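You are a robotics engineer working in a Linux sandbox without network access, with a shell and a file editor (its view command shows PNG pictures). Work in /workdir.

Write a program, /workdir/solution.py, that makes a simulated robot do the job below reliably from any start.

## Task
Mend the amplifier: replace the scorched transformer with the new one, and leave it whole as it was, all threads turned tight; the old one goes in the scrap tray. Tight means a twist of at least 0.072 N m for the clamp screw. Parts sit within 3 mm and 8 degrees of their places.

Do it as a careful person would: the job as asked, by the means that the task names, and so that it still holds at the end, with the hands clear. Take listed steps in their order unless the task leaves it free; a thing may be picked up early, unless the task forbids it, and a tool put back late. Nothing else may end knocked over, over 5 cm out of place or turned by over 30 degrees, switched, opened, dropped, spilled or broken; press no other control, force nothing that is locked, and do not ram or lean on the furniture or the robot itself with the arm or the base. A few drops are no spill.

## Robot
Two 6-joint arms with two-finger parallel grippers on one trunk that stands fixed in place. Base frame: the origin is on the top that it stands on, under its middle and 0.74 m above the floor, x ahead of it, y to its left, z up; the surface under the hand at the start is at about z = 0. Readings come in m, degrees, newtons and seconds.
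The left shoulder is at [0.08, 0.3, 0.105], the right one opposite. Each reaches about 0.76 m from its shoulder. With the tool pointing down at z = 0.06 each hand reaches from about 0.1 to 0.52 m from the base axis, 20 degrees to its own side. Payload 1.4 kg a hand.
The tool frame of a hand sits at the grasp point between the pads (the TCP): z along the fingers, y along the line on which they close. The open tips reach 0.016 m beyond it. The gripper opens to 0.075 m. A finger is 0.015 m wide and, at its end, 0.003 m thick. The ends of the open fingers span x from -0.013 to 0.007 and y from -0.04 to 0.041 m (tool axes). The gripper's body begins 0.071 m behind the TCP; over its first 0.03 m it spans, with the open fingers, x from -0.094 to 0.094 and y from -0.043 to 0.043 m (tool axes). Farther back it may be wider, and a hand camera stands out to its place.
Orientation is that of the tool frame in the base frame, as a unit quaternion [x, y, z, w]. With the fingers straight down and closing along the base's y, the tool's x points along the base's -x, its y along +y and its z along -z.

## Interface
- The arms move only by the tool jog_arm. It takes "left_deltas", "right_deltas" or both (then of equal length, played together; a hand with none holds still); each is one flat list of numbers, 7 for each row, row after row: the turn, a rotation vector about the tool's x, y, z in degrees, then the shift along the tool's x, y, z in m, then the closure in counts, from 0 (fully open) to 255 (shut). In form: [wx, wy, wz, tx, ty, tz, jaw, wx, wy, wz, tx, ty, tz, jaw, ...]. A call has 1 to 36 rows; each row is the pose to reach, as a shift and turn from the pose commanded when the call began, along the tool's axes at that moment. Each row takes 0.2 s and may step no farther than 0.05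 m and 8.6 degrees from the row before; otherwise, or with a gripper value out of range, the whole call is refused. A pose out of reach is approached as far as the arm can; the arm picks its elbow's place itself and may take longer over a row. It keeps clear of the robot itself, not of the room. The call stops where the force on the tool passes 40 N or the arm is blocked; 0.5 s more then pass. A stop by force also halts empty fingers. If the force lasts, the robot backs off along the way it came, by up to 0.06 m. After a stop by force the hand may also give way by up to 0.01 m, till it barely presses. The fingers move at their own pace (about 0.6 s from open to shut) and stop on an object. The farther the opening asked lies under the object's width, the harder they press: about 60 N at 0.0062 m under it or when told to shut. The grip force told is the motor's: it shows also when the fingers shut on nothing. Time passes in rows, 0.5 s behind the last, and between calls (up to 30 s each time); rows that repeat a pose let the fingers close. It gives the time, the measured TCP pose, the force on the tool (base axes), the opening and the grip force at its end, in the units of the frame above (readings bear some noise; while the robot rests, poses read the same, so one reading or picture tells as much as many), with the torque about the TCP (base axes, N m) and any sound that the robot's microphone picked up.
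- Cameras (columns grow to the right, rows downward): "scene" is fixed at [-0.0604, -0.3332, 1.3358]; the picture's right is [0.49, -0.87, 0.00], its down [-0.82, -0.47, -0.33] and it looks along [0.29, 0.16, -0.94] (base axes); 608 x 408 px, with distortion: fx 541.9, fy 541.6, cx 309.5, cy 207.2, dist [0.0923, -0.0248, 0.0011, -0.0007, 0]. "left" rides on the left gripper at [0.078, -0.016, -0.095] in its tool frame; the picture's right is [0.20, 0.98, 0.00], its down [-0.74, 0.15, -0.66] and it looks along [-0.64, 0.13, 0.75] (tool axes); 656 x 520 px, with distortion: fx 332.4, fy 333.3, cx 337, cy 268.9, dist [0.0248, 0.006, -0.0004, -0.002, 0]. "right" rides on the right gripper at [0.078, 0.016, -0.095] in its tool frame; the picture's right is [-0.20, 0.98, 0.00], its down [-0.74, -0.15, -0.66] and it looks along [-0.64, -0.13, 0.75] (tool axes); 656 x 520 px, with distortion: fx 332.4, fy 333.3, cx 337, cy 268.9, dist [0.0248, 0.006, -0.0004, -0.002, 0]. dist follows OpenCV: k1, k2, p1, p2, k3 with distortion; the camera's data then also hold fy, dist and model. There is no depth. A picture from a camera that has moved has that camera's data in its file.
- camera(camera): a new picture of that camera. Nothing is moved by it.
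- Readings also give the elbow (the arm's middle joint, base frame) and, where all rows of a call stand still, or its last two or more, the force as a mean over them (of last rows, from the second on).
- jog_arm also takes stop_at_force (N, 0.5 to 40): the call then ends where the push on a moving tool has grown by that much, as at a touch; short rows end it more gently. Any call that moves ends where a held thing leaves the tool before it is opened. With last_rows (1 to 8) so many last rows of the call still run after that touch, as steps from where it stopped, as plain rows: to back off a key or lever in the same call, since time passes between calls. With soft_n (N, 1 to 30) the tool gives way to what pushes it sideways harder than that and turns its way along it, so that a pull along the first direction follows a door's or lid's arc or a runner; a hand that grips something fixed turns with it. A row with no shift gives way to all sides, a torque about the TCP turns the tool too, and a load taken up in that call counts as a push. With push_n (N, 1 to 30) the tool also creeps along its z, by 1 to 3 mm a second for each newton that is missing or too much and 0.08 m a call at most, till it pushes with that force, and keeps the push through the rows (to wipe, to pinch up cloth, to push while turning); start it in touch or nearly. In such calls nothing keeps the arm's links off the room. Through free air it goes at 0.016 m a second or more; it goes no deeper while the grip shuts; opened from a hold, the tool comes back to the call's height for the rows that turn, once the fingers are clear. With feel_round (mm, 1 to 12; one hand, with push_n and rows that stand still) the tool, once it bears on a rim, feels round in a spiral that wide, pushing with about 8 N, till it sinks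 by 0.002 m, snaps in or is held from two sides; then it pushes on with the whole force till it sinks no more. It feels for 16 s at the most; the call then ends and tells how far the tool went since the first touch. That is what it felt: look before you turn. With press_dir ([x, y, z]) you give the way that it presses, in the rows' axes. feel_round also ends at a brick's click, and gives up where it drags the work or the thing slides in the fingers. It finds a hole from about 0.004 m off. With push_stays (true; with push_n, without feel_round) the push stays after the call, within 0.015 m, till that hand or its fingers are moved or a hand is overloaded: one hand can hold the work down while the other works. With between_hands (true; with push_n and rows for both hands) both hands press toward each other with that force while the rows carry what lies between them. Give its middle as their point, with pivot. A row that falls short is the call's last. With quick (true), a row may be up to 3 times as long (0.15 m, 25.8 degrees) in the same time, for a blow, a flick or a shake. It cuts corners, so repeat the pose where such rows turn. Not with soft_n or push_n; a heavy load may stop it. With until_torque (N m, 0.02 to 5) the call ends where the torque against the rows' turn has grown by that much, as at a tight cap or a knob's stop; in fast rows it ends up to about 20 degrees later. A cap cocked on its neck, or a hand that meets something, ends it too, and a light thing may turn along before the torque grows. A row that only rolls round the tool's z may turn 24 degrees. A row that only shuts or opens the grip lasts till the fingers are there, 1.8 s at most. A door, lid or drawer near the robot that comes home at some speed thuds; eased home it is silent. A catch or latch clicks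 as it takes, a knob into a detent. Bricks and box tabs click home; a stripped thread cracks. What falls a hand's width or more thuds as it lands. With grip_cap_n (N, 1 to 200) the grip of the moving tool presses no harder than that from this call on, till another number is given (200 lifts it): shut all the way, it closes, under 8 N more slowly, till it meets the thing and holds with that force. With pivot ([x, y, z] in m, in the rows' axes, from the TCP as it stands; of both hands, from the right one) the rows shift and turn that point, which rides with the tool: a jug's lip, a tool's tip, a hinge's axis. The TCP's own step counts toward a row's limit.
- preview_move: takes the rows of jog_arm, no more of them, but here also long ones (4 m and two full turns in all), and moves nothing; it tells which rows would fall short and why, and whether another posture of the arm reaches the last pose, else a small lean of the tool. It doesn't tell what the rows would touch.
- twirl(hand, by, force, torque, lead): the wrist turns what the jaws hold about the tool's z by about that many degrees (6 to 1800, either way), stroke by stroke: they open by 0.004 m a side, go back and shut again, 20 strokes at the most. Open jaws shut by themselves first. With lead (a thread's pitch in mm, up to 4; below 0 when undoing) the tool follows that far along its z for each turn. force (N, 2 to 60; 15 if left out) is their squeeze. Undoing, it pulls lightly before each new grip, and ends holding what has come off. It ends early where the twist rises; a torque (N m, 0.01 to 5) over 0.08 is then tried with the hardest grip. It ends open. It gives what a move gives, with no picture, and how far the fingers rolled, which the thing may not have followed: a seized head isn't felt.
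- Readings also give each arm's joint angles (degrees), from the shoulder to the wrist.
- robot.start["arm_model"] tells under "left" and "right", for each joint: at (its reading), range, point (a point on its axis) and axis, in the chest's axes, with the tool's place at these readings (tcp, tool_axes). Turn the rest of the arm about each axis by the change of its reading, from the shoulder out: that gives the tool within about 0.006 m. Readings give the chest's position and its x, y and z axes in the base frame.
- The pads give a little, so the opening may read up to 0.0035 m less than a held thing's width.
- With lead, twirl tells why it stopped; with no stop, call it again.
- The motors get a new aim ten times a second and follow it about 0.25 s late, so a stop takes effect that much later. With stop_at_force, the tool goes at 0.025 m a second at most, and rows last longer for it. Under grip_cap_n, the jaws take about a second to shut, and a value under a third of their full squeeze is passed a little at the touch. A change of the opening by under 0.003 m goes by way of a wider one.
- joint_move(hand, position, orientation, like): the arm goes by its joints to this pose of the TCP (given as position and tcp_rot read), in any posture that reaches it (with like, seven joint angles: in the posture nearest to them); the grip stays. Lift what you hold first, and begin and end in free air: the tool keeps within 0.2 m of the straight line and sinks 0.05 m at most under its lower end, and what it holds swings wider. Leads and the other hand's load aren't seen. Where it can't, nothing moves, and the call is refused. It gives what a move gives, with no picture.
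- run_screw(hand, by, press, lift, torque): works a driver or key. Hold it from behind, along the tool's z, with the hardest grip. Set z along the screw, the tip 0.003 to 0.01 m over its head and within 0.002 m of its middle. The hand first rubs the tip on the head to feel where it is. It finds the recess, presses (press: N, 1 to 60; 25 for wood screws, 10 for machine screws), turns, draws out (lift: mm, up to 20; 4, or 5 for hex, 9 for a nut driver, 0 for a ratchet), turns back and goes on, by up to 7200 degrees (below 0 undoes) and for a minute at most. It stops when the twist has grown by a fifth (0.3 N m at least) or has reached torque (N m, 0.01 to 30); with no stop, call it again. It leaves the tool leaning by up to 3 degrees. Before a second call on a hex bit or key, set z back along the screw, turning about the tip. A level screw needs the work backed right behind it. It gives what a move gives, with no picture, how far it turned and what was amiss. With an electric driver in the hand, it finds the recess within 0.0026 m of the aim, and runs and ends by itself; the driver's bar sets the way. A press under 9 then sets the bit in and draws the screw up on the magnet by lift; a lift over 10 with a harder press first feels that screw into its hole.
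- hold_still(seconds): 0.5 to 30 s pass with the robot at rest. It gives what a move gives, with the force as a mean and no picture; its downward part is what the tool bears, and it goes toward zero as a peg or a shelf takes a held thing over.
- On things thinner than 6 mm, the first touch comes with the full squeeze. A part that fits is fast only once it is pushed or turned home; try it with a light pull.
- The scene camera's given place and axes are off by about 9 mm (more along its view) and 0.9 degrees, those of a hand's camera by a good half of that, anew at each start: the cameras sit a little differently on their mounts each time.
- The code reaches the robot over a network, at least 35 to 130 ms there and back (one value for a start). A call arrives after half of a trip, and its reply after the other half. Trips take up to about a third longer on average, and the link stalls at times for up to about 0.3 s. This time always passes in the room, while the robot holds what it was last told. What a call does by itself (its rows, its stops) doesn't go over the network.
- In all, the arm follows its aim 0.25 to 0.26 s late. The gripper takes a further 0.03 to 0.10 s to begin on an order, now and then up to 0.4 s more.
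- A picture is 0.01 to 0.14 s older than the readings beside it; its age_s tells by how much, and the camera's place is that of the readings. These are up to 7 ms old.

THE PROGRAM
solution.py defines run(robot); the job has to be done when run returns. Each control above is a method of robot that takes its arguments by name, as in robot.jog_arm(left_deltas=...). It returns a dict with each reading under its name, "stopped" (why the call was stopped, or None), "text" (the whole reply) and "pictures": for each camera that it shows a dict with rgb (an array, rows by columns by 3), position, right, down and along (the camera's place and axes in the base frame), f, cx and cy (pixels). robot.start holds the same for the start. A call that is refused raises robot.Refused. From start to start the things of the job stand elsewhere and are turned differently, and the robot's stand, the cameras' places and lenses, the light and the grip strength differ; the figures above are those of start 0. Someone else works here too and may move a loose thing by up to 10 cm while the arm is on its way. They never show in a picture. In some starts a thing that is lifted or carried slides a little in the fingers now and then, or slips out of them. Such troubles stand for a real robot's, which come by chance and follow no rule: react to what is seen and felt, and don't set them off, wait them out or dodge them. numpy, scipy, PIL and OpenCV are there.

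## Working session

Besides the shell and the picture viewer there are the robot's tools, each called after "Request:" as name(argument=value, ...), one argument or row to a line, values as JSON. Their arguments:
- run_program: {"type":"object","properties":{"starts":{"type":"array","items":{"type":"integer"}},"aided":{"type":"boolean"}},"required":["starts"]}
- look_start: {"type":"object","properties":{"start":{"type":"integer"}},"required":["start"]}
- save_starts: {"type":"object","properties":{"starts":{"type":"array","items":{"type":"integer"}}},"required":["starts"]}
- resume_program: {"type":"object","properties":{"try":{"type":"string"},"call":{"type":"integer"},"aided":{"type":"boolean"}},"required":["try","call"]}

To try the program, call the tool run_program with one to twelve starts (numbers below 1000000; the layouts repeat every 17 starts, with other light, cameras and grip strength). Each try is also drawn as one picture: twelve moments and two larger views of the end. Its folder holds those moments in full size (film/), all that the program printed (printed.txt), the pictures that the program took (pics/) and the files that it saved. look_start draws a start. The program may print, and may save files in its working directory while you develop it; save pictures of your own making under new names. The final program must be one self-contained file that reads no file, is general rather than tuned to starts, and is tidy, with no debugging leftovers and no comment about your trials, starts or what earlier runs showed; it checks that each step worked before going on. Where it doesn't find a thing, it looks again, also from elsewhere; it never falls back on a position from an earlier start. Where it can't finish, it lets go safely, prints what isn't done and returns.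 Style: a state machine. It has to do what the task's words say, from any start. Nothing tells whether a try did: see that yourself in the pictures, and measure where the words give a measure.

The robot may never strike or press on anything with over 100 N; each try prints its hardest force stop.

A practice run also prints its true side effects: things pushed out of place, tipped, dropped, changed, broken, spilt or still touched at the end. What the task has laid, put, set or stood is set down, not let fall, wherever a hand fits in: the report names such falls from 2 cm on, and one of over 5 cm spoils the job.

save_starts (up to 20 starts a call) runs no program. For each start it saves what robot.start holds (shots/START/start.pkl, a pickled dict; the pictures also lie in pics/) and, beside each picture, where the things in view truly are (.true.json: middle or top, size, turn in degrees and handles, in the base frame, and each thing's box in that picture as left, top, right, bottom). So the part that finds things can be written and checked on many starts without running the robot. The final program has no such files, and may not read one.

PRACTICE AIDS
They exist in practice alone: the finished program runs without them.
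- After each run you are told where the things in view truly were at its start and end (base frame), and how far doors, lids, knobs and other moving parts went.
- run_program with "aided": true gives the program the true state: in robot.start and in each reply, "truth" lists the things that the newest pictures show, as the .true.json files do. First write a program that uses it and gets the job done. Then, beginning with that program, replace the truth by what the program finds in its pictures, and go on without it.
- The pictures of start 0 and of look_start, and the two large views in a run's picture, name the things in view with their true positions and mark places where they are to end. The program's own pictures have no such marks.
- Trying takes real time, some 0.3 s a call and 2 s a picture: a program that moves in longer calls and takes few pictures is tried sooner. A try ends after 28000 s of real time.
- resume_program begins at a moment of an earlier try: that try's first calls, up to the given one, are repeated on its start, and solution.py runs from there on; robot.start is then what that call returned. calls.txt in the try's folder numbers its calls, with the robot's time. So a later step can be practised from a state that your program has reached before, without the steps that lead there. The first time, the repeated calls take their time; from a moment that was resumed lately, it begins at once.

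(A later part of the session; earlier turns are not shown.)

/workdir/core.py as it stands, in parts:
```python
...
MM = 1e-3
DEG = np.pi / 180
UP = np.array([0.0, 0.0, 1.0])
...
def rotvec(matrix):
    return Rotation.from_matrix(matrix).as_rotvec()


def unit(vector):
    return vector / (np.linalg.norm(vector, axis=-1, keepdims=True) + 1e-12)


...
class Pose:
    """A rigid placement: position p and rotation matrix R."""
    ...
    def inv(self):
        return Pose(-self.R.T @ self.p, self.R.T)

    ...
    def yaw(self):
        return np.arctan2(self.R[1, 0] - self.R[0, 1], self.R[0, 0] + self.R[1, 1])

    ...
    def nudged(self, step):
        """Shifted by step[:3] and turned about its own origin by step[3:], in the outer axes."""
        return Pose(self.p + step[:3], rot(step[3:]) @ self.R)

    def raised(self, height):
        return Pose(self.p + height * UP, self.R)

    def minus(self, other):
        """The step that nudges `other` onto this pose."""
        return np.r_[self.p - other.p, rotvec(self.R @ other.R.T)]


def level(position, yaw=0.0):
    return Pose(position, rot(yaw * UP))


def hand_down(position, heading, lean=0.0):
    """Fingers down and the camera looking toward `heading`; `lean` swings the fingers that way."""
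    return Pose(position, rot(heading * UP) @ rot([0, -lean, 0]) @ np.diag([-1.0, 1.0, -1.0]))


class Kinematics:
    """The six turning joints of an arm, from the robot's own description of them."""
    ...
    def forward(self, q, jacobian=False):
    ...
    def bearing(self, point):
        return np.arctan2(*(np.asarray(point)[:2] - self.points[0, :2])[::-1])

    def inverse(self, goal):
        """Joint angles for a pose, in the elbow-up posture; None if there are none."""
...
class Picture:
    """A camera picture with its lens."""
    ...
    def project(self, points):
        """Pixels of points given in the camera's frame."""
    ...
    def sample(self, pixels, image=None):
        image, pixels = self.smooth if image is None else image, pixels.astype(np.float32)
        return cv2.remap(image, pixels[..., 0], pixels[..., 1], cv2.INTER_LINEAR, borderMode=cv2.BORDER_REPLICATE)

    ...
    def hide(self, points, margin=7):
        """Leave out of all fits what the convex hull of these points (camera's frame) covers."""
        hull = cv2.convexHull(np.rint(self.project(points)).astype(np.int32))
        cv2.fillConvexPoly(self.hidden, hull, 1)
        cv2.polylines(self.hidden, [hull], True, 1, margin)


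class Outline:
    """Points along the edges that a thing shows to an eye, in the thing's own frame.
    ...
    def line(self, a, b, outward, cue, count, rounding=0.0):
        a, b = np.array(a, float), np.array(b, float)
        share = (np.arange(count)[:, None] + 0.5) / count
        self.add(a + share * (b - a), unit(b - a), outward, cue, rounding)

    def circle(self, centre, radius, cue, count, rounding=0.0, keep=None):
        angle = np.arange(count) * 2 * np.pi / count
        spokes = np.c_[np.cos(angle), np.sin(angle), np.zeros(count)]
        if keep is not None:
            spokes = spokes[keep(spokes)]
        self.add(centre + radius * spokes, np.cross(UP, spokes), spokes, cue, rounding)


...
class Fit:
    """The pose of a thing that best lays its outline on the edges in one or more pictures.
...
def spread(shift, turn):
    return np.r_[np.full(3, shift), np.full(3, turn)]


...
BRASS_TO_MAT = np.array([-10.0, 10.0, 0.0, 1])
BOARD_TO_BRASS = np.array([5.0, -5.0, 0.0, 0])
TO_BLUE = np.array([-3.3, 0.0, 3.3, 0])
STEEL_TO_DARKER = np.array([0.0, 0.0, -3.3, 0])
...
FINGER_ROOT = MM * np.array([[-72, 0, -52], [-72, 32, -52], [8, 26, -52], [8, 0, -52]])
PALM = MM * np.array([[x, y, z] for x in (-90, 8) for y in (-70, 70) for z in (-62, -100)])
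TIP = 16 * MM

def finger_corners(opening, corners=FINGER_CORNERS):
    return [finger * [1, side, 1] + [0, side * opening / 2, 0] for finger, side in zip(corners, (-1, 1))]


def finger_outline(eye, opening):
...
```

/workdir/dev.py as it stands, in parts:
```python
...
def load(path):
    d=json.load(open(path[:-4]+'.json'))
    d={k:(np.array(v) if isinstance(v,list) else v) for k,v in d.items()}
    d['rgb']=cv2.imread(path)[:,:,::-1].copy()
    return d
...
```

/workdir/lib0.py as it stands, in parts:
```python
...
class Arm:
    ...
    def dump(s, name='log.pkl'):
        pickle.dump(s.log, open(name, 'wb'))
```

```bash
cd /workdir; cat > shapes.py <<'E'


# The amplifier's frame: origin on the bench under the post, x toward the socket, y toward the wall.
DECK = 22 * MM
DISC_TOP = 60 * MM


def chassis_outline(eye, with_disc=False):
    outline = Outline(eye / MM)
    x, y = outline.eye[:2]
    if x > -90:
        outline.line([-93.1, -72, 20.7], [-93.1, 86, 20.7], [-1, 0, 1], BRASS_TO_MAT, 40, 1.76)
    if x < 160:
        outline.line([163.1, -72, 20.7], [163.1, 86, 20.7], [1, 0, 1], BRASS_TO_MAT, 40, 1.76)
    if y > -72:
        outline.line([-90, -75.2, 20.7], [160, -75.2, 20.7], [0, -1, 1], BRASS_TO_MAT, 60, 1.76)
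    if y < 80:
        outline.line([-90, 91.4, 61.6], [160, 91.4, 61.6], [0, 1, 1], BRASS_TO_MAT, 60, 1.54)
        outline.line([-93.5, 91.4, 28], [-93.5, 91.4, 58], [-1, 0, 0], BRASS_TO_MAT, 8, 1.54)
        outline.line([163.5, 91.4, 28], [163.5, 91.4, 58], [1, 0, 0], BRASS_TO_MAT, 8, 1.54)
    for a, b, outward, count in (([70, -60], [70, 76], [-1, 0], 40), ([155, -60], [155, 76], [1, 0], 40),
                                 ([72, -62], [153, -62], [0, -1], 26), ([72, 78], [153, 78], [0, 1], 26)):
        height = 22.8 if (outline.eye[:2] - a) @ outward > 0 else 26.1
        outline.line([*a, height], [*b, height], [*outward, 0], BOARD_TO_BRASS, count)
    for centre, radius, count in (([103, 53, 58.8], 9.4, 20), ([135, 53, 58.8], 9.4, 20),
                                  ([137, 8, 40.6], 4.6, 12), ([137, -12, 40.6], 4.6, 12)):
        outline.circle(centre, radius, TO_BLUE, count)
    if with_disc:
        outline.circle([0, 0, 60], 23.67, STEEL_TO_DARKER, 40)
    outline.rows[:, :3] *= MM
    return outline
E
cat > arm.py <<'E'


# --------------------------------------------------------------------------- the arm

FULL_OPENING = 0.075
SHUT = 255
PLAY = np.array([0.12, 0.02, 0.02, 0.04, 0.04, 0.04]) * DEG
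SAG = np.array([0.0, -0.8, 0.8, -3.9, -3.0, 0.0]) * DEG
FINGERS_FROM_TCP = Pose(MM * np.array([0.4, 0.55, -2.5]))


def jaw_for(opening):
    return float(np.clip(SHUT * (1 - opening / FULL_OPENING), 0, SHUT))


class Arm:
    """The working arm, with a running estimate of where its fingers truly are.

    The joints' readings are off by unknown amounts. A Kalman filter learns these from pictures of the
    amplifier. Its state: six joint offsets, six numbers of slack that fade as the arm moves on, and
    the amplifier's x, y and yaw.
    """

    SLACK = spread(0.7 * MM, 0.15 * DEG)

    def __init__(self, robot, hand):
        self.robot, self.hand = robot, hand
        self.kinematics = Kinematics(robot.start, hand)
        self.state = np.zeros(15)
        self.doubt = np.diag(np.r_[np.array([0.4, 0.7, 0.7, 1.5, 2.5, 3.0]) * DEG, self.SLACK, 1, 1, 1] ** 2)
        self.jaw, self.q, self.play = 0.0, None, np.zeros(6)
        self.note(robot.start)
        self.mount = self.read.inv @ Picture(robot.start["pictures"][hand]).camera

    def note(self, reply):
        """Take in the readings of a reply."""
        self.reply = reply
        self.read = Pose(reply[self.hand + "_position"], Rotation.from_quat(reply[self.hand + "_tcp_rot"]).as_matrix())
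        self.opening = reply[self.hand + "_width"]
        self.force = np.array(reply[self.hand + "_ft_force"])
        q = self.kinematics.inverse(self.read)
        if self.q is not None:
            self.play = np.clip(self.play - (q - self.q), -PLAY, PLAY)
            kept = np.ones(15)
            kept[6:12] = 0.95 * np.exp(-np.abs(q - self.q).max() / (25 * DEG))
            self.state *= kept
            self.doubt = self.doubt * np.outer(kept, kept)
            self.doubt[6:12, 6:12] += np.diag((1 - kept[6:12] ** 2) * self.SLACK ** 2)
        self.q = q
        return reply

    def _true(self, q, state, play):
        sag = SAG * self.kinematics.forward(q, True)[1][2]
        return (self.kinematics.forward(q + state[:6] + play + sag) @ FINGERS_FROM_TCP).nudged(state[6:12])

    @property
    def pose(self):
        """Where the fingers are believed to be."""
        return self._true(self.q, self.state, self.play)

    @property
    def chassis(self):
        return level([*self.state[12:14], 0], self.state[14])

    def joints_for(self, goal):
        """The joint readings at which the fingers would truly be at this pose."""
        aim = self.read @ self.pose.inv @ goal
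        for _ in range(3):
            q = self.kinematics.inverse(aim)
            if q is None:
                return None
            aim = aim.nudged(goal.minus(self._true(q, self.state, np.clip(self.play - (q - self.q), -PLAY, PLAY))))
        return self.kinematics.inverse(aim)

    def room(self, goal):
        return self.kinematics.room(self.joints_for(goal))

    def play_rows(self, aims, **options):
        """Run through these poses, given as the readings to reach."""
        for first in range(0, len(aims), 36):
            rows = []
            for aim in aims[first:first + 36]:
                step = self.read.inv @ aim
                rows += [*np.degrees(rotvec(step.R)), *step.p, self.jaw]
            reply = self.note(self.robot.jog_arm(**{self.hand + "_deltas": [float(v) for v in rows]}, **options))
            if reply["stopped"]:
                break
        return reply

    def move(self, goal, pace=0.02, rests=0, **options):
        """Go straight to a pose, by `pace` metres a row."""
        q = self.joints_for(goal)
        if q is None:
            raise Trouble("a pose is out of the arm's reach")
        step = self.kinematics.forward(q).minus(self.read)
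        count = int(max(np.linalg.norm(step[:3]) / pace, np.linalg.norm(step[3:]) / (7 * DEG))) + 1
        shares = [*np.arange(1, count + 1) / count, *[1] * rests]
        return self.play_rows([self.read.nudged(step * share) for share in shares], **options)

    def swing(self, goal):
        """Go to a pose by the joints, which keeps every row within their ranges."""
        q = self.joints_for(goal)
        if self.kinematics.room(q) < 0:
            raise Trouble("a pose is out of the arm's reach")
        fine = [self.kinematics.forward(self.q + share * (q - self.q)) for share in np.linspace(0, 1, 11)]
        steps = np.array([b.minus(a) for a, b in zip(fine, fine[1:])])
        count = int(10 * max(np.linalg.norm(steps[:, :3], axis=1).max() / 0.03,
                             np.linalg.norm(steps[:, 3:], axis=1).max() / (7 * DEG))) + 1
        shares = np.arange(1, count + 1) / count
        return self.play_rows([self.kinematics.forward(self.q + share * (q - self.q)) for share in shares])

    def grip(self, opening, **options):
        self.jaw = jaw_for(opening)
        return self.play_rows([self.read], **options)

    def look(self):
        """A picture from the hand's camera, with the fingers masked and the camera's believed pose."""
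        reply = self.robot.camera(camera=self.hand)
        picture = Picture(reply["pictures"][self.hand])
        picture.camera = self.pose @ self.mount
        to_camera = self.mount.inv
        for corners, root in zip(finger_corners(self.opening), finger_corners(self.opening, [FINGER_ROOT] * 2)):
            picture.hide(to_camera(corners[:5]))
            picture.hide(to_camera(np.vstack([corners[[0, 4, 5]], root])))
        picture.hide(to_camera(PALM))
        return picture

    def find_mount(self, pictures):
        """Measure how the camera sits on the hand from the outline of the open fingers."""
        picture, to_camera = pictures[0], self.mount.inv
        rows = finger_outline(self.mount.p, self.opening).rows
        pixels = picture.project(to_camera(rows[:, :3]))
        normals = unit(picture.project(to_camera(rows[:, :3] + 1e-4 * rows[:, 6:9])) - pixels)
        grid = np.stack(np.meshgrid(np.arange(-15, 15.1), np.arange(-15, 15.1), np.arange(-24, 25, 3)), -1).reshape(-1, 3) * MM
        pixels = picture.project(to_camera(rows[:, :3]) + grid[:, None])
        score = 0
        for picture in pictures:
            shade = np.log(cv2.GaussianBlur(picture.smooth.mean(2), (0, 0), 1.5) + 10)
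            rise = picture.sample(pixels + 2 * normals, shade) - picture.sample(pixels - 2 * normals, shade)
            score = score + np.clip(rise, -0.15, 0.15).sum(1)
        fit = Fit([(picture, self.mount) for picture in pictures], lambda eye: finger_outline(eye, self.opening),
                  Pose(), spread(0.03, 0.15 * DEG), (6, 4, 3, 3), Pose(self.mount.R @ grid[score.argmax()]))
        if fit.share > 0.7:
            self.mount = fit.pose.inv @ self.mount
        return fit.share > 0.7

    def learn(self, picture, fit):
        """Update the filter with a fit of the amplifier in a picture just taken."""
        seen = picture.camera.inv @ fit.pose

        def surprise(state):
            return (self._true(self.q, state, self.play) @ self.mount @ seen).minus(level([*state[12:14], 0], state[14]))

        miss = surprise(self.state)
        H = np.array([surprise(self.state + 1e-5 * axis) - miss for axis in np.eye(15)]).T * 1e5
        noise = np.linalg.inv(fit.information + np.eye(6)) + np.diag(spread(0.1 * MM, 0.03 * DEG) ** 2)
        expected = H @ self.doubt @ H.T + noise
        gain = self.doubt @ H.T @ np.linalg.inv(expected)
        self.state -= gain @ miss
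        self.doubt -= gain @ expected @ gain.T
        picture.camera = self.pose @ self.mount
        return miss


class Trouble(Exception):
    """A step cannot go on as planned."""
E
cat > devlib.py <<'E'

import pickle, os, json
np.set_printoptions(precision=2, suppress=True, linewidth=200)
LOGF = open('log.txt', 'w')
def log(*a): print(*a, file=LOGF, flush=True)
SC = np.array([1e3]*3+[57.296]*3)
def sight(a, disc=True, reaches=(8,5,3,3), tag=''):
    pic = a.look()
    fit = Fit([(pic, pic.camera)], lambda e: chassis_outline(e, disc), a.chassis, spread(.02, 3*DEG), reaches)
    miss = a.learn(pic, fit)
    rel = a.chassis.inv @ a.pose
    log(' sight', tag, fit.hits, round(fit.share,2), 'miss', miss*SC, 'tip', rel([0,0,TIP])*1e3, 'axis', rel.R[:2,2]*57.3)
    return pic
def settle(a, goal, tol=.5*MM, n=5, disc=True):
    for i in range(n):
        a.move(goal(), rests=1); sight(a, disc)
        e = goal().minus(a.pose)
        if np.linalg.norm(e[:3]) < tol and np.linalg.norm(e[3:]) < .7*DEG: break
def brief(r):
    return ' | '.join(l for l in r['text'].split('\n') if not l.startswith(('left_','chest','right_elbow','right_joint','right_tcp','right joints')))
def save(a, name='arm.pkl'):
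    pickle.dump({k: (v if not isinstance(v, Pose) else (v.p, v.R)) for k, v in a.__dict__.items() if k in ('state','doubt','jaw','q','play','mount')}, open(name, 'wb'))
def restore(robot, path, start):
    now = robot.start
    class R: pass
    r = R(); r.start = pickle.load(open(f'/workdir/shots/{start}/start.pkl', 'rb'))
    a = Arm(r, 'right'); a.robot = robot
    d = pickle.load(open(path, 'rb')); d['mount'] = Pose(*d['mount']); a.__dict__.update(d)
    a.note(robot.hold_still(seconds=.5)); return a
def begin(robot):
    a = Arm(robot, 'right'); pic = Picture(robot.start['pictures']['right']); nom = a.mount
    log('mount', a.find_mount([pic]), a.mount.minus(nom)*SC)
    T = {t['name']: t for t in robot.start['truth']}
    a.state[12:] = [*T['clamp disc']['centre'][:2], T['amplifier chassis']['yaw']*DEG]
    c = a.chassis.p; b = a.kinematics.bearing(c)
    a.swing(hand_down(c+.13*UP, b-.5, .1)); sight(a, reaches=(30,20,12,8,5,3,3))
    a.swing(hand_down(c+.12*UP, b+.6, 0)); sight(a, reaches=(20,12,8,5,3,3))
    a.swing(hand_down(c+.10*UP, b, 0)); sight(a)
    log('offsets', a.state[:6]*57.3, a.state[12:14]*1e3, a.state[14]*57.3)
    return a, b, T
E
cat > exp.py <<'E'

def run(robot):
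    a, b, T = begin(robot)
    a.grip(.018)
    settle(a, lambda: hand_down(a.chassis.p+(DISC_TOP+TIP+.006)*UP, b))
    save(a)
    for k in range(9):
        r = a.move(hand_down(a.chassis.p+(DISC_TOP+TIP+.003-.001*k)*UP, b), rests=2); log(k, brief(r)); sight(a)
    a.move(a.pose.raised(.008)); 
    settle(a, lambda: hand_down(a.chassis.p+(DISC_TOP+TIP+.001)*UP, b))
    r = a.note(robot.twirl(hand='right', by=-360, force=40, lead=-0.7)); log(brief(r)); sight(a)
    log([t for t in robot.camera(camera='right')['truth'] if 'screw' in t['name']])
    r = a.note(robot.twirl(hand='right', by=-720, force=40, lead=-0.7)); log(brief(r)); sight(a)
    log([t for t in robot.camera(camera='right')['truth'] if 'screw' in t['name']])
E
echo 'cat core.py shapes.py arm.py devlib.py exp.py > solution.py' > mk; sh mk
```

```text
(no output)
```

Request:
run_program(
  starts=[11],
  aided=true,
)

```text
start 11: the program ran to its end; ended at 186 s after 52 calls; force stops 1, the hardest at 42 N; side effects: none; picture: runs/006_start11/film.png
truly, at the start (base frame, m): amplifier chassis middle [0.287, -0.157, 0.031], turned -86.0 degrees; new transformer middle [0.381, -0.412, 0.024], turned 41.0 degrees; clamp disc middle [0.276, -0.122, 0.053], turned -86.0 degrees; clamp screw middle [0.276, -0.122, 0.052], turned -86.0 degrees; scorched transformer middle [0.277, -0.132, 0.037], turned -86.0 degrees; scrap top [0.377, 0.147, 0.004], turned -97.0 degrees; yellow test lead middle [0.32, 0.32, 0.003]; leaflet middle [0.558, -0.181, 0.133], turned -90.0 degrees; scrap tray middle [0.377, 0.147, 0.015], turned -97.0 degrees; red test lead middle [0.319, 0.43, 0.003]; spares board middle [0.298, -0.424, 0.011], turned -94.0 degrees; yellow plug middle [0.196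, 0.293, 0.007], turned -90.0 degrees; yellow plug middle [0.196, 0.347, 0.007], turned -90.0 degrees; cross screwdriver middle [0.293, -0.486, 0.024], turned -4.0 degrees; red plug middle [0.206, 0.457, 0.007], turned -90.0 degrees; blue test lead middle [0.319, -0.61, 0.003]
truly, at the end (base frame, m): amplifier chassis middle [0.287, -0.157, 0.031], turned -86.0 degrees; new transformer middle [0.381, -0.412, 0.024], turned 41.0 degrees; clamp disc middle [0.276, -0.123, 0.053], turned -78.0 degrees; clamp screw middle [0.276, -0.122, 0.052], turned 132.0 degrees; scorched transformer middle [0.277, -0.132, 0.037], turned -86.0 degrees; scrap top [0.377, 0.147, 0.004], turned -97.0 degrees; yellow test lead middle [0.32, 0.32, 0.003]; scrap tray middle [0.377, 0.147, 0.015], turned -97.0 degrees; red test lead middle [0.319, 0.43, 0.003]; yellow plug middle [0.196, 0.293, 0.007], turned -90.0 degrees; yellow plug middle [0.196, 0.347, 0.007], turned -90.0 degrees; leaflet middle [0.558, -0.181, 0.133], turned -90.0 degrees; red plug middle [0.206, 0.457, 0.007], turned -90.0 degrees; spares board middle [0.298, -0.424, 0.011], turned -94.0 degrees; yellow polishing cloth middle [0.519, 0.61, 0.017], its own corners [[0.501, 0.616, 0.001], [0.475, 0.54, 0.001], [0.579, 0.601, 0.001], [0.61, 0.663, 0.001]], 22% lying open; cross screwdriver middle [0.293, -0.486, 0.024], turned -4.0 degrees
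```

```bash
cd /workdir; cat runs/006_start11/log.txt | cut -c1-700; ls runs/006_start11/pics | grep right.png | tr '\n' ' '
```

```text
mount True [ 6.7   2.72 -6.12 -0.26  0.01  0.12]
 sight  314 0.89 miss [ 7.53  2.44  2.67 -0.19 -1.94 -1.41] tip [  2.08  -2.85 112.  ] axis [-1.19  3.56]
 sight  216 0.94 miss [-1.9   1.6   0.19  0.51 -0.08  0.09] tip [  5.66   4.73 104.1 ] axis [0.46 0.18]
 sight  253 0.91 miss [-0.78  0.23 -0.3  -0.05 -0.04  0.11] tip [ 2.07  4.15 84.49] axis [-0.25 -0.06]
offsets [ 0.07  0.18  0.53  0.88 -1.24 -0.52] [ 271.13 -119.34] -86.63305601869472
 sight  160 0.83 miss [-0.61  0.64  0.24 -0.07  0.01  0.02] tip [ 0.75  1.38 66.01] axis [-0.21 -0.07]
 sight  154 0.81 miss [ 0.   -0.04  0.19 -0.03 -0.05  0.07] tip [-0.06  0.14 65.48] axis [-0.17 -0.18]
 sight  161 0.81 miss [-0.12  0.31 -0.13  0.14 -0.05  0.  ] tip [ 0.57 -0.09 66.05] axis [0.27 0.05]
 sight  157 0.81 miss [-0.04 -0.46 -0.01 -0.06 -0.01 -0.03] tip [ 0.39 -0.38 65.91] axis [0.13 0.19]
 sight  158 0.82 miss [-0.28  0.13 -0.01  0.03 -0.04 -0.06] tip [-0.98  0.89 67.2 ] axis [-0.16  0.08]
0 time_s: 14.9 | right_position: [0.2765, -0.1198, 0.0788] | right_ft_force: [0.2, 0.4, 0.7] | right_mean force: [1.25, 1.13, 0.33] | right_torque: [0.0, 0.01, 0.02] | right_width: 0.0176 | right_gripper_force: 0.1
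 sight  151 0.8 miss [-0.12 -0.    0.1   0.02 -0.08 -0.01] tip [ 0.99 -0.74 62.58] axis [ 0.03 -0.21]
1 time_s: 16.2 | right_position: [0.2761, -0.1177, 0.0779] | right_ft_force: [0.2, -1.0, 0.0] | right_mean force: [-0.58, -1.11, -0.21] | right_torque: [0.02, 0.01, -0.01] | right_width: 0.0176 | right_gripper_force: 0.1
 sight  144 0.78 miss [-0.13  0.05 -0.2  -0.01 -0.02  0.11] tip [-0.09 -0.38 61.93] axis [0.25 0.07]
2 time_s: 17.5 | right_position: [0.277, -0.1186, 0.0773] | right_ft_force: [0.6, 1.9, 1.8] | right_mean force: [1.06, 1.74, 1.83] | right_torque: [-0.05, 0.02, 0.0] | right_width: 0.0176 | right_gripper_force: 0.1
 sight  143 0.79 miss [ 0.13 -0.14  0.24 -0.01  0.   -0.06] tip [-0.33 -0.29 61.24] axis [-0.32 -0.26]
3 time_s: 18.8 | right_position: [0.2762, -0.1175, 0.077] | right_ft_force: [-1.3, -1.2, 4.0] | right_mean force: [-0.11, -0.79, 4.76] | right_torque: [0.1, 0.04, -0.01] | right_width: 0.0176 | right_gripper_force: 0.0
 sight  142 0.78 miss [-0.22  0.09 -0.34 -0.09 -0.06  0.14] tip [-0.41 -0.44 61.13] axis [-0.01 -0.12]
4 time_s: 20.0 | right_position: [0.2769, -0.1185, 0.0765] | right_ft_force: [2.3, 2.3, 9.8] | right_mean force: [2.15, 2.45, 10.2] | right_torque: [0.02, 0.13, 0.0] | right_width: 0.0176 | right_gripper_force: 0.0
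 sight  142 0.78 miss [ 0.01 -0.17 -0.61 -0.05  0.02  0.01] tip [-0.34 -0.3  61.01] axis [-0.11  0.  ]
5 time_s: 21.3 | right_position: [0.2769, -0.1188, 0.0762] | right_ft_force: [2.7, 3.6, 17.5] | right_mean force: [2.55, 3.31, 17.85] | right_torque: [0.0, 0.13, -0.05] | right_width: 0.0176 | right_gripper_force: 0.0
 sight  141 0.78 miss [-0.13 -0.2  -0.46 -0.08  0.05 -0.  ] tip [-0.36 -0.37 61.03] axis [-0.26  0.2 ]
6 time_s: 22.6 | right_position: [0.276, -0.1196, 0.0744] | right_ft_force: [0.5, 2.8, 23.5] | right_mean force: [1.46, 2.02, 23.65] | right_torque: [0.08, 0.06, -0.04] | right_width: 0.0176 | right_gripper_force: 0.0
 sight  142 0.79 miss [-1.05 -1.13 -1.78 -0.31  0.22 -0.07] tip [-0.35 -0.42 60.78] axis [-0.09 -0.22]
7 time_s: 23.9 | right_position: [0.2754, -0.1202, 0.0716] | right_ft_force: [1.9, 2.5, 29.4] | right_mean force: [2.24, 3.0, 29.1] | right_torque: [0.04, 0.17, 0.02] | right_width: 0.0176 | right_gripper_force: 0.3
 sight  142 0.79 miss [-1.72 -1.4  -3.23 -0.54  0.69 -0.03] tip [-0.43 -0.41 60.62] axis [-0.23 -0.04]
8 time_s: 25.0 | right_position: [0.2763, -0.1189, 0.076] | right_ft_force: [0.4, 0.2, 17.2] | right_mean force: [3.18, 4.66, 40.82] | right_torque: [0.02, 0.11, 0.0] | right_width: 0.0176 | right_gripper_force: 0.7 | stops so far: 1, the hardest at 42 N | stopped in row 3 (right hand): the force on the tool passed its limit at 42 N (the readings are from after the stop); the commanded pose is now the measured one
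 sight  142 0.79 miss [ 0.87  1.48  3.36  0.23 -0.1  -0.02] tip [-0.4  -0.31 61.66] axis [-0.72  0.59]
 sight  146 0.78 miss [ 0.97  0.58  1.22  0.19 -0.22  0.04] tip [ 0.73 -1.58 61.19] axis [-0.03 -0.42]
 sight  146 0.78 miss [ 0.36  0.35  0.16  0.04 -0.29 -0.02] tip [ 0.63 -1.75 61.14] axis [ 0.32 -0.4 ]
 sight  146 0.78 miss [ 0.4  -0.06  0.04  0.07 -0.12 -0.01] tip [ 0.77 -1.63 61.11] axis [ 0.31 -0.45]
 sight  147 0.79 miss [ 0.1  -0.12 -0.03 -0.01 -0.01 -0.06] tip [ 0.7  -1.65 61.13] axis [ 0.22 -0.52]
 sight  147 0.79 miss [ 0.39  0.12 -0.02  0.05 -0.2  -0.05] tip [ 0.73 -1.57 61.06] axis [ 0.02 -0.3 ]
time_s: 105.6 | right_position: [0.279, -0.119, 0.0806] | right_ft_force: [0.7, 0.1, 0.0] | right_mean force: [0.26, 0.46, 0.21] | right_torque: [0.04, 0.0, 0.02] | right_width: 0.0749 | right_gripper_force: 0.0 | stops so far: 1, the hardest at 42 N | fingers rolled: -117.0 | strokes: 5
 sight  163 0.82 miss [-0.95  0.08  0.58  0.63  0.54 -0.12] tip [ 1.1   2.4  61.71] axis [0.06 1.07]
[{'name': 'clamp screw', 'centre': [0.276, -0.122, 0.052], 'size': [0.009, 0.009, 0.024], 'yaw': 29.0, 'tilt': 0, 'foot_top_z': [0.04, 0.064]}]
time_s: 185.5 | right_position: [0.2769, -0.119, 0.0824] | right_ft_force: [-0.6, 0.1, 0.3] | right_mean force: [-0.68, -0.41, -0.2] | right_torque: [0.04, 0.0, -0.03] | right_width: 0.0749 | right_gripper_force: 0.0 | stops so far: 1, the hardest at 42 N | fingers rolled: -106.0 | strokes: 3
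 sight  168 0.85 miss [0.32 0.5  0.26 0.36 0.1  0.04] tip [ 0.49 -0.24 63.92] axis [-0.55  0.58]
[{'name': 'clamp screw', 'centre': [0.276, -0.122, 0.052], 'size': [0.009, 0.009, 0.024], 'yaw': 132.0, 'tilt': 0, 'foot_top_z': [0.04, 0.064]}, {'name': 'cross screwdriver', 'centre': [0.293, -0.486, 0.024], 'size': [0.204, 0.034, 0.031], 'yaw': -4.0, 'tilt': 0, 'foot_top_z': [0.009, 0.04], 'handles': [[0.237, -0.481, 0.024]]}]
000_right.png 002_right.png 005_right.png 007_right.png 010_right.png 013_right.png 015_right.png 017_right.png 019_right.png 021_right.png 024_right.png 026_right.png 028_right.png 030_right.png 033_right.png 035_right.png 037_right.png 039_right.png 043_right.png 045_right.png 047_right.png 049_right.png 051_right.png 054_right.png 055_right.png 058_right.png 059_right.png 
```

```bash
cd /workdir; ls -l --time-style=full-iso runs/006_start11/pics | awk '{print $7,$9}' | grep right.png | sed -n '1p;2p;23,27p'; sed -i 's/^TIP = 16 \* MM/TIP = 17.1 * MM/' core.py
cat >> arm.py <<'E'
E
python3 - <<'E'
s=open('/workdir/arm.py').read()
s=s.replace('''    def grip(self, opening''','''    def follow(self, goals, **options):
        """Run through these poses of the fingers, one to a row."""
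        return self.play_rows([self.kinematics.forward(self.joints_for(goal)) for goal in goals], **options)

    def grip(self, opening''')
open('/workdir/arm.py','w').write(s)
E
cat > exp.py <<'E'

def screw(robot):
    return [(t['name'][6:],t['centre'], t['yaw'], t['tilt']) for t in robot.camera(camera='right')['truth'] if 'clamp' in t['name']]
def run(robot):
    a, b, T = begin(robot)
    a.grip(.018)
    at = lambda z, h: hand_down(a.chassis.p+(DISC_TOP+TIP+z)*UP, b+h*DEG)
    S = 90
    a.move(at(.012, -S)); sight(a)
    a.move(at(.006, -S)); sight(a)
    z = .0007
    for k in range(9):
        settle(a, lambda: at(z, -S), n=2, tol=.8*MM)
        r = a.grip(0, grip_cap_n=40); log('shut', brief(r)); sight(a)
        r = a.follow([at(z+.00035*u, -S+2*S*u) for u in np.arange(1,25)/24]); log('turned', brief(r)); sight(a)
        r = a.grip(.018); sight(a); log(k, screw(robot))
        z += .00035
        a.follow([at(z+.001, S-2*S*u) for u in np.arange(1,10)/9], quick=True)
        save(a, f'arm{k}.pkl')
E
sh mk
```

```text
00:00:00.000000000 000_right.png
00:00:00.000000000 002_right.png
00:00:00.000000000 051_right.png
00:00:00.000000000 054_right.png
00:00:00.000000000 055_right.png
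00:00:00.000000000 058_right.png
00:00:00.000000000 059_right.png
```

Request:
run_program(
  starts=[11],
  aided=true,
)

```text
start 11: the program ran to its end; ended at 128 s after 113 calls; force stops 0; side effects: none; picture: runs/007_start11/film.png
truly, at the start (base frame, m): amplifier chassis middle [0.287, -0.157, 0.031], turned -86.0 degrees; new transformer middle [0.381, -0.412, 0.024], turned 41.0 degrees; clamp disc middle [0.276, -0.122, 0.053], turned -86.0 degrees; clamp screw middle [0.276, -0.122, 0.052], turned -86.0 degrees; scorched transformer middle [0.277, -0.132, 0.037], turned -86.0 degrees; scrap top [0.377, 0.147, 0.004], turned -97.0 degrees; yellow test lead middle [0.32, 0.32, 0.003]; leaflet middle [0.558, -0.181, 0.133], turned -90.0 degrees; scrap tray middle [0.377, 0.147, 0.015], turned -97.0 degrees; red test lead middle [0.319, 0.43, 0.003]; spares board middle [0.298, -0.424, 0.011], turned -94.0 degrees; yellow plug middle [0.196, 0.293, 0.007], turned -90.0 degrees; yellow plug middle [0.196, 0.347, 0.007], turned -90.0 degrees; cross screwdriver middle [0.293, -0.486, 0.024], turned -4.0 degrees; red plug middle [0.206, 0.457, 0.007], turned -90.0 degrees; blue test lead middle [0.319, -0.61, 0.003]
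truly, at the end (base frame, m): amplifier chassis middle [0.287, -0.157, 0.031], turned -86.0 degrees; new transformer middle [0.381, -0.412, 0.024], turned 41.0 degrees; clamp disc middle [0.276, -0.123, 0.053], turned -89.0 degrees; clamp screw middle [0.276, -0.123, 0.056], turned 104.0 degrees; scorched transformer middle [0.277, -0.132, 0.037], turned -86.0 degrees; scrap top [0.377, 0.147, 0.004], turned -97.0 degrees; yellow test lead middle [0.32, 0.32, 0.003]; scrap tray middle [0.377, 0.147, 0.015], turned -97.0 degrees; red test lead middle [0.319, 0.43, 0.003]; yellow plug middle [0.196, 0.293, 0.007], turned -90.0 degrees; yellow plug middle [0.196, 0.347, 0.007], turned -90.0 degrees; red plug middle [0.206, 0.457, 0.007], turned -90.0 degrees; leaflet middle [0.558, -0.181, 0.133], turned -90.0 degrees; spares board middle [0.298, -0.424, 0.011], turned -94.0 degrees; yellow polishing cloth middle [0.519, 0.61, 0.017], its own corners [[0.501, 0.616, 0.001], [0.475, 0.54, 0.001], [0.579, 0.601, 0.001], [0.61, 0.663, 0.001]], 22% lying open; cross screwdriver middle [0.293, -0.486, 0.024], turned -4.0 degrees
```

```bash
cd /workdir && ls && cat runs/007_start11/log.txt | cut -c1-260 | tail -80
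```

```text
G.pkl
G_a.pkl
P.pkl
V.pkl
arm.py
core.py
dev.py
devlib.py
exp.py
fits.pkl
fits2.pkl
lib0.py
mk
mont.py
pics
runs
shapes.py
shots
solution.py
start0
t1.py
t10.py
t2.py
t3.py
t4.py
t5.py
t6.py
t7.py
t8.py
t9.py
view
vis0.py
mount True [ 6.7   2.72 -6.12 -0.26  0.01  0.12]
 sight  313 0.89 miss [ 7.41  2.47  2.5  -0.19 -1.92 -1.48] tip [  2.42  -2.66 110.54] axis [-1.07  3.36]
 sight  216 0.94 miss [-1.36  1.46  0.46  0.47 -0.25  0.18] tip [  5.2    3.71 102.74] axis [0.45 0.22]
 sight  256 0.91 miss [-1.23  0.41 -0.22 -0.08  0.05  0.12] tip [ 2.44  5.   83.57] axis [-0.2  -0.03]
offsets [ 0.07  0.24  0.47  0.88 -1.3  -0.73] [ 271.26 -119.06] -86.45131052695216
 sight  211 0.84 miss [-0.81 -0.61  0.1  -0.3   0.66 -0.  ] tip [-0.77 -0.3  72.  ] axis [-0.41  0.63]
 sight  204 0.85 miss [-0.05  0.1  -0.06 -0.05  0.16  0.04] tip [ 0.92 -0.18 67.3 ] axis [-0.12  0.15]
 sight  193 0.84 miss [-0.41  0.4  -0.18 -0.02  0.18  0.07] tip [-0.1   0.04 60.39] axis [ 0.25 -0.12]
shut time_s: 14.7 | right_position: [0.2781, -0.1188, 0.077] | right_ft_force: [-0.1, 0.1, 3.2] | right_mean force: [0.12, -0.28, 0.6] | right_torque: [0.02, -0.07, -0.03] | right_width: 0.0076 | right_gripper_force: 41.9
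 sight  182 0.89 miss [ 0.1  -0.12 -0.04 -0.06  0.09 -0.03] tip [-0.32  0.37 60.43] axis [0.2  0.01]
turned time_s: 20.3 | right_position: [0.2759, -0.1176, 0.0806] | right_ft_force: [1.3, 1.8, 4.0] | right_torque: [0.05, 0.02, -0.07] | right_width: 0.0076 | right_gripper_force: 42.0
 sight  155 0.88 miss [-1.36  1.35  0.69  0.94  0.17  0.14] tip [ 0.67 -0.46 61.35] axis [ 0.88 -0.66]
 sight  159 0.89 miss [-0.02 -0.18 -0.02  0.1   0.08 -0.05] tip [ 1.21 -0.58 61.73] axis [ 1.16 -0.6 ]
0 [('disc', [0.276, -0.122, 0.053], -86.0, 0), ('screw', [0.276, -0.122, 0.052], 95.0, 0)]
 sight  195 0.84 miss [-0.22 -0.3  -0.38 -0.39  0.36  0.06] tip [-0.75  0.58 62.22] axis [-0.98  0.58]
 sight  192 0.84 miss [-0.3   0.02 -0.04 -0.12  0.12  0.05] tip [ 0.14 -0.04 61.49] axis [ 0.27 -0.09]
shut time_s: 27.9 | right_position: [0.2778, -0.1186, 0.0781] | right_ft_force: [0.8, -0.8, 1.1] | right_mean force: [0.28, -0.59, 0.95] | right_torque: [0.03, 0.06, -0.03] | right_width: 0.0076 | right_gripper_force: 41.3
 sight  179 0.87 miss [-0.45  0.2   0.02 -0.01  0.15  0.06] tip [-0.26  0.45 61.45] axis [0.29 0.04]
turned time_s: 33.6 | right_position: [0.2755, -0.1172, 0.0808] | right_ft_force: [1.5, 2.7, 6.5] | right_torque: [-0.08, 0.12, -0.05] | right_width: 0.0076 | right_gripper_force: 41.0
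 sight  156 0.89 miss [-1.35  1.53  0.23  0.85  0.1   0.22] tip [ 0.64 -0.52 61.91] axis [ 1.19 -0.36]
 sight  159 0.89 miss [ 0.35 -0.52  0.44  0.01  0.03 -0.26] tip [ 1.07 -0.62 62.16] axis [ 1.38 -0.23]
1 [('disc', [0.276, -0.122, 0.053], -87.0, 0), ('screw', [0.276, -0.122, 0.053], -83.0, 0)]
 sight  196 0.86 miss [-0.6  -0.36 -0.8  -0.34  0.05  0.08] tip [-0.9   0.66 61.89] axis [-0.61 -0.01]
 sight  192 0.84 miss [-0.03 -0.31  0.21 -0.2  -0.05  0.1 ] tip [-0.3   0.2  61.16] axis [-0.08  0.16]
shut time_s: 41.3 | right_position: [0.2778, -0.119, 0.0782] | right_ft_force: [3.2, 2.2, 0.5] | right_mean force: [0.61, -0.52, 0.74] | right_torque: [-0.04, 0.12, -0.01] | right_width: 0.0076 | right_gripper_force: 44.6
 sight  179 0.86 miss [ 0.29 -0.14  0.1   0.02 -0.01 -0.03] tip [-0.76  0.59 61.52] axis [-0.06  0.14]
turned time_s: 46.9 | right_position: [0.2762, -0.1181, 0.0812] | right_ft_force: [0.3, 3.3, 6.8] | right_torque: [0.03, 0.12, -0.07] | right_width: 0.0076 | right_gripper_force: 43.5
 sight  155 0.88 miss [-0.55  0.71  0.42  0.76 -0.11 -0.09] tip [ 0.92 -0.09 62.11] axis [0.95 0.05]
 sight  158 0.88 miss [-0.06  0.02  0.21  0.18  0.01 -0.02] tip [ 1.03  0.07 62.49] axis [1.1  0.13]
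2 [('disc', [0.276, -0.123, 0.053], -89.0, 0), ('screw', [0.276, -0.122, 0.053], 97.0, 0)]
 sight  199 0.84 miss [-0.62 -0.68 -0.51 -0.44  0.13  0.13] tip [-0.41  0.72 62.74] axis [-0.54  0.18]
 sight  199 0.84 miss [-0.    0.07 -0.2  -0.09  0.04 -0.01] tip [-0.58  0.26 61.87] axis [-0.07 -0.05]
shut time_s: 54.6 | right_position: [0.2773, -0.1186, 0.0785] | right_ft_force: [-1.0, -1.2, 0.0] | right_mean force: [-0.29, -0.56, 0.5] | right_torque: [0.16, 0.05, 0.02] | right_width: 0.0076 | right_gripper_force: 38.5
 sight  180 0.87 miss [-0.17 -0.12 -0.13 -0.15 -0.07  0.08] tip [-0.83  0.53 62.06] axis [-0.05  0.02]
turned time_s: 60.3 | right_position: [0.2763, -0.1178, 0.0818] | right_ft_force: [2.5, 3.2, 6.1] | right_torque: [-0.1, 0.18, -0.05] | right_width: 0.0076 | right_gripper_force: 38.1
 sight  153 0.87 miss [-0.25  0.89  0.57  0.64 -0.11  0.09] tip [ 0.88 -0.12 62.59] axis [ 1.08 -0.09]
 sight  161 0.89 miss [-0.11  0.13  0.25  0.19  0.01 -0.26] tip [ 1.08  0.05 62.88] axis [1.14 0.06]
3 [('disc', [0.276, -0.123, 0.053], -89.0, 0), ('screw', [0.276, -0.123, 0.054], -81.0, 0)]
 sight  196 0.83 miss [-0.44 -0.48 -0.39 -0.52  0.13  0.13] tip [-0.25  0.87 63.12] axis [-0.53  0.26]
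 sight  195 0.82 miss [-0.22  0.23 -0.08 -0.03 -0.04  0.13] tip [ 0.37  0.54 62.54] axis [-0.43  0.1 ]
shut time_s: 68.0 | right_position: [0.2777, -0.1194, 0.0789] | right_ft_force: [2.8, 0.2, 2.6] | right_mean force: [0.31, -0.07, 0.5] | right_torque: [0.03, 0.05, 0.0] | right_width: 0.0076 | right_gripper_force: 37.0
 sight  180 0.85 miss [ 0.56 -1.3  -0.16 -0.1  -0.07 -0.24] tip [-0.75  0.57 62.3 ] axis [-0.02  0.31]
turned time_s: 73.5 | right_position: [0.2763, -0.1182, 0.0823] | right_ft_force: [1.9, 2.0, 5.0] | right_torque: [-0.01, 0.06, -0.02] | right_width: 0.0076 | right_gripper_force: 37.0
 sight  158 0.88 miss [-0.39  0.8   0.67  0.75 -0.04  0.14] tip [ 1.05 -0.   62.96] axis [ 1.01 -0.12]
 sight  161 0.89 miss [-0.04 -0.13  0.09  0.12  0.01 -0.18] tip [ 1.28  0.15 63.21] axis [ 1.2  -0.06]
4 [('disc', [0.276, -0.123, 0.053], -89.0, 0), ('screw', [0.276, -0.123, 0.054], 100.0, 0)]
 sight  199 0.85 miss [-0.4  -0.53 -0.52 -0.41  0.17  0.16] tip [-0.63  0.96 62.85] axis [-0.43  0.14]
 sight  196 0.84 miss [-0.03  0.1   0.06 -0.17 -0.02  0.06] tip [-0.23 -0.17 63.08] axis [-0.19 -0.03]
shut time_s: 81.3 | right_position: [0.2772, -0.1187, 0.0795] | right_ft_force: [-1.1, -1.0, 1.2] | right_mean force: [0.14, -0.62, 0.59] | right_torque: [0.06, -0.03, -0.01] | right_width: 0.0076 | right_gripper_force: 42.0
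 sight  182 0.87 miss [-0.59 -0.37 -0.31 -0.23  0.04  0.02] tip [-0.71  0.66 63.06] axis [-0.38  0.09]
turned time_s: 86.9 | right_position: [0.2764, -0.1188, 0.0826] | right_ft_force: [0.8, 4.1, 6.5] | right_torque: [0.0, 0.05, -0.08] | right_width: 0.0076 | right_gripper_force: 41.8
 sight  156 0.88 miss [ 0.01 -0.19  0.44  0.63 -0.04 -0.05] tip [ 0.85 -0.13 63.47] axis [1.19 0.12]
 sight  160 0.89 miss [-0.3   0.43  0.31  0.19  0.1  -0.16] tip [ 0.82 -0.05 63.62] axis [1.27 0.18]
5 [('disc', [0.276, -0.123, 0.053], -89.0, 0), ('screw', [0.276, -0.123, 0.054], -79.0, 0)]
 sight  199 0.84 miss [-0.67 -0.52 -0.36 -0.43  0.23  0.09] tip [-0.53  0.02 62.93] axis [-0.33  0.17]
shut time_s: 93.5 | right_position: [0.2777, -0.1191, 0.0808] | right_ft_force: [-0.9, 0.0, 0.1] | right_mean force: [-0.57, -0.57, -0.01] | right_torque: [0.04, -0.08, -0.04] | right_width: 0.0076 | right_gripper_force: 41.0
 sight  183 0.87 miss [ 0.06  0.15 -0.15 -0.11 -0.05  0.05] tip [-0.72  0.66 64.12] axis [-0.42  0.24]
turned time_s: 99.1 | right_position: [0.2762, -0.1183, 0.0831] | right_ft_force: [0.0, 2.0, 8.4] | right_torque: [-0.04, 0.08, -0.06] | right_width: 0.0076 | right_gripper_force: 40.9
 sight  159 0.89 miss [-0.32  0.63 -0.06  0.76  0.08 -0.19] tip [ 0.81 -0.07 64.42] axis [0.96 0.26]
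 sight  161 0.89 miss [ 0.3  -0.2   0.62  0.14 -0.02 -0.07] tip [ 0.95 -0.26 63.98] axis [1.14 0.3 ]
6 [('disc', [0.276, -0.123, 0.053], -89.0, 0), ('screw', [0.276, -0.123, 0.055], 103.0, 0)]
 sight  195 0.83 miss [-0.2  -0.31 -0.53 -0.46  0.13  0.13] tip [-0.08  0.76 63.1 ] axis [-0.59  0.03]
shut time_s: 105.5 | right_position: [0.2781, -0.1192, 0.0803] | right_ft_force: [1.9, 0.1, 0.4] | right_mean force: [1.18, -0.06, 0.24] | right_torque: [0.01, 0.1, 0.02] | right_width: 0.0076 | right_gripper_force: 40.8
 sight  178 0.86 miss [-0.02 -0.12 -0.19 -0.15 -0.    0.05] tip [-0.22  1.04 63.67] axis [-0.69  0.12]
turned time_s: 111.0 | right_position: [0.2758, -0.1175, 0.0833] | right_ft_force: [-0.2, 2.1, 7.2] | right_torque: [0.13, 0.0, -0.03] | right_width: 0.0076 | right_gripper_force: 40.2
 sight  158 0.88 miss [-0.16  0.76  0.47  0.59 -0.11  0.01] tip [ 0.23 -0.49 64.17] axis [ 0.94 -0.16]
 sight  161 0.89 miss [-0.41  0.1  -0.01  0.18  0.09 -0.03] tip [ 0.46 -0.48 64.42] axis [ 1.04 -0.14]
7 [('disc', [0.276, -0.123, 0.053], -89.0, 0), ('screw', [0.276, -0.123, 0.055], -77.0, 0)]
 sight  204 0.85 miss [ 0.22 -0.9  -0.59 -0.53 -0.01  0.08] tip [-0.38 -0.66 63.87] axis [-0.54  0.09]
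 sight  203 0.86 miss [-0.62  0.24 -0.1  -0.06  0.19 -0.01] tip [-0.05 -0.24 64.22] axis [-0.36 -0.11]
shut time_s: 118.5 | right_position: [0.2778, -0.1193, 0.0808] | right_ft_force: [0.3, -1.4, 0.3] | right_mean force: [-0.12, -0.83, 0.09] | right_torque: [0.15, 0.09, 0.03] | right_width: 0.0072 | right_gripper_force: 45.4
 sight  187 0.89 miss [-0.51 -0.56 -0.07 -0.19  0.15  0.08] tip [-0.34  1.01 64.23] axis [-0.15  0.25]
turned time_s: 124.1 | right_position: [0.2761, -0.1184, 0.0837] | right_ft_force: [0.3, 2.8, 7.9] | right_torque: [-0.02, 0.09, -0.02] | right_width: 0.0076 | right_gripper_force: 45.6
 sight  160 0.89 miss [-0.1   0.03  0.5   0.6   0.01 -0.1 ] tip [ 0.36 -0.34 64.54] axis [ 0.76 -0.13]
 sight  160 0.89 miss [-0.23  0.24 -0.    0.17  0.08 -0.08] tip [ 0.42 -0.29 64.79] axis [ 0.86 -0.01]
8 [('disc', [0.276, -0.123, 0.053], -89.0, 0), ('screw', [0.276, -0.123, 0.056], 104.0, 0)]
```

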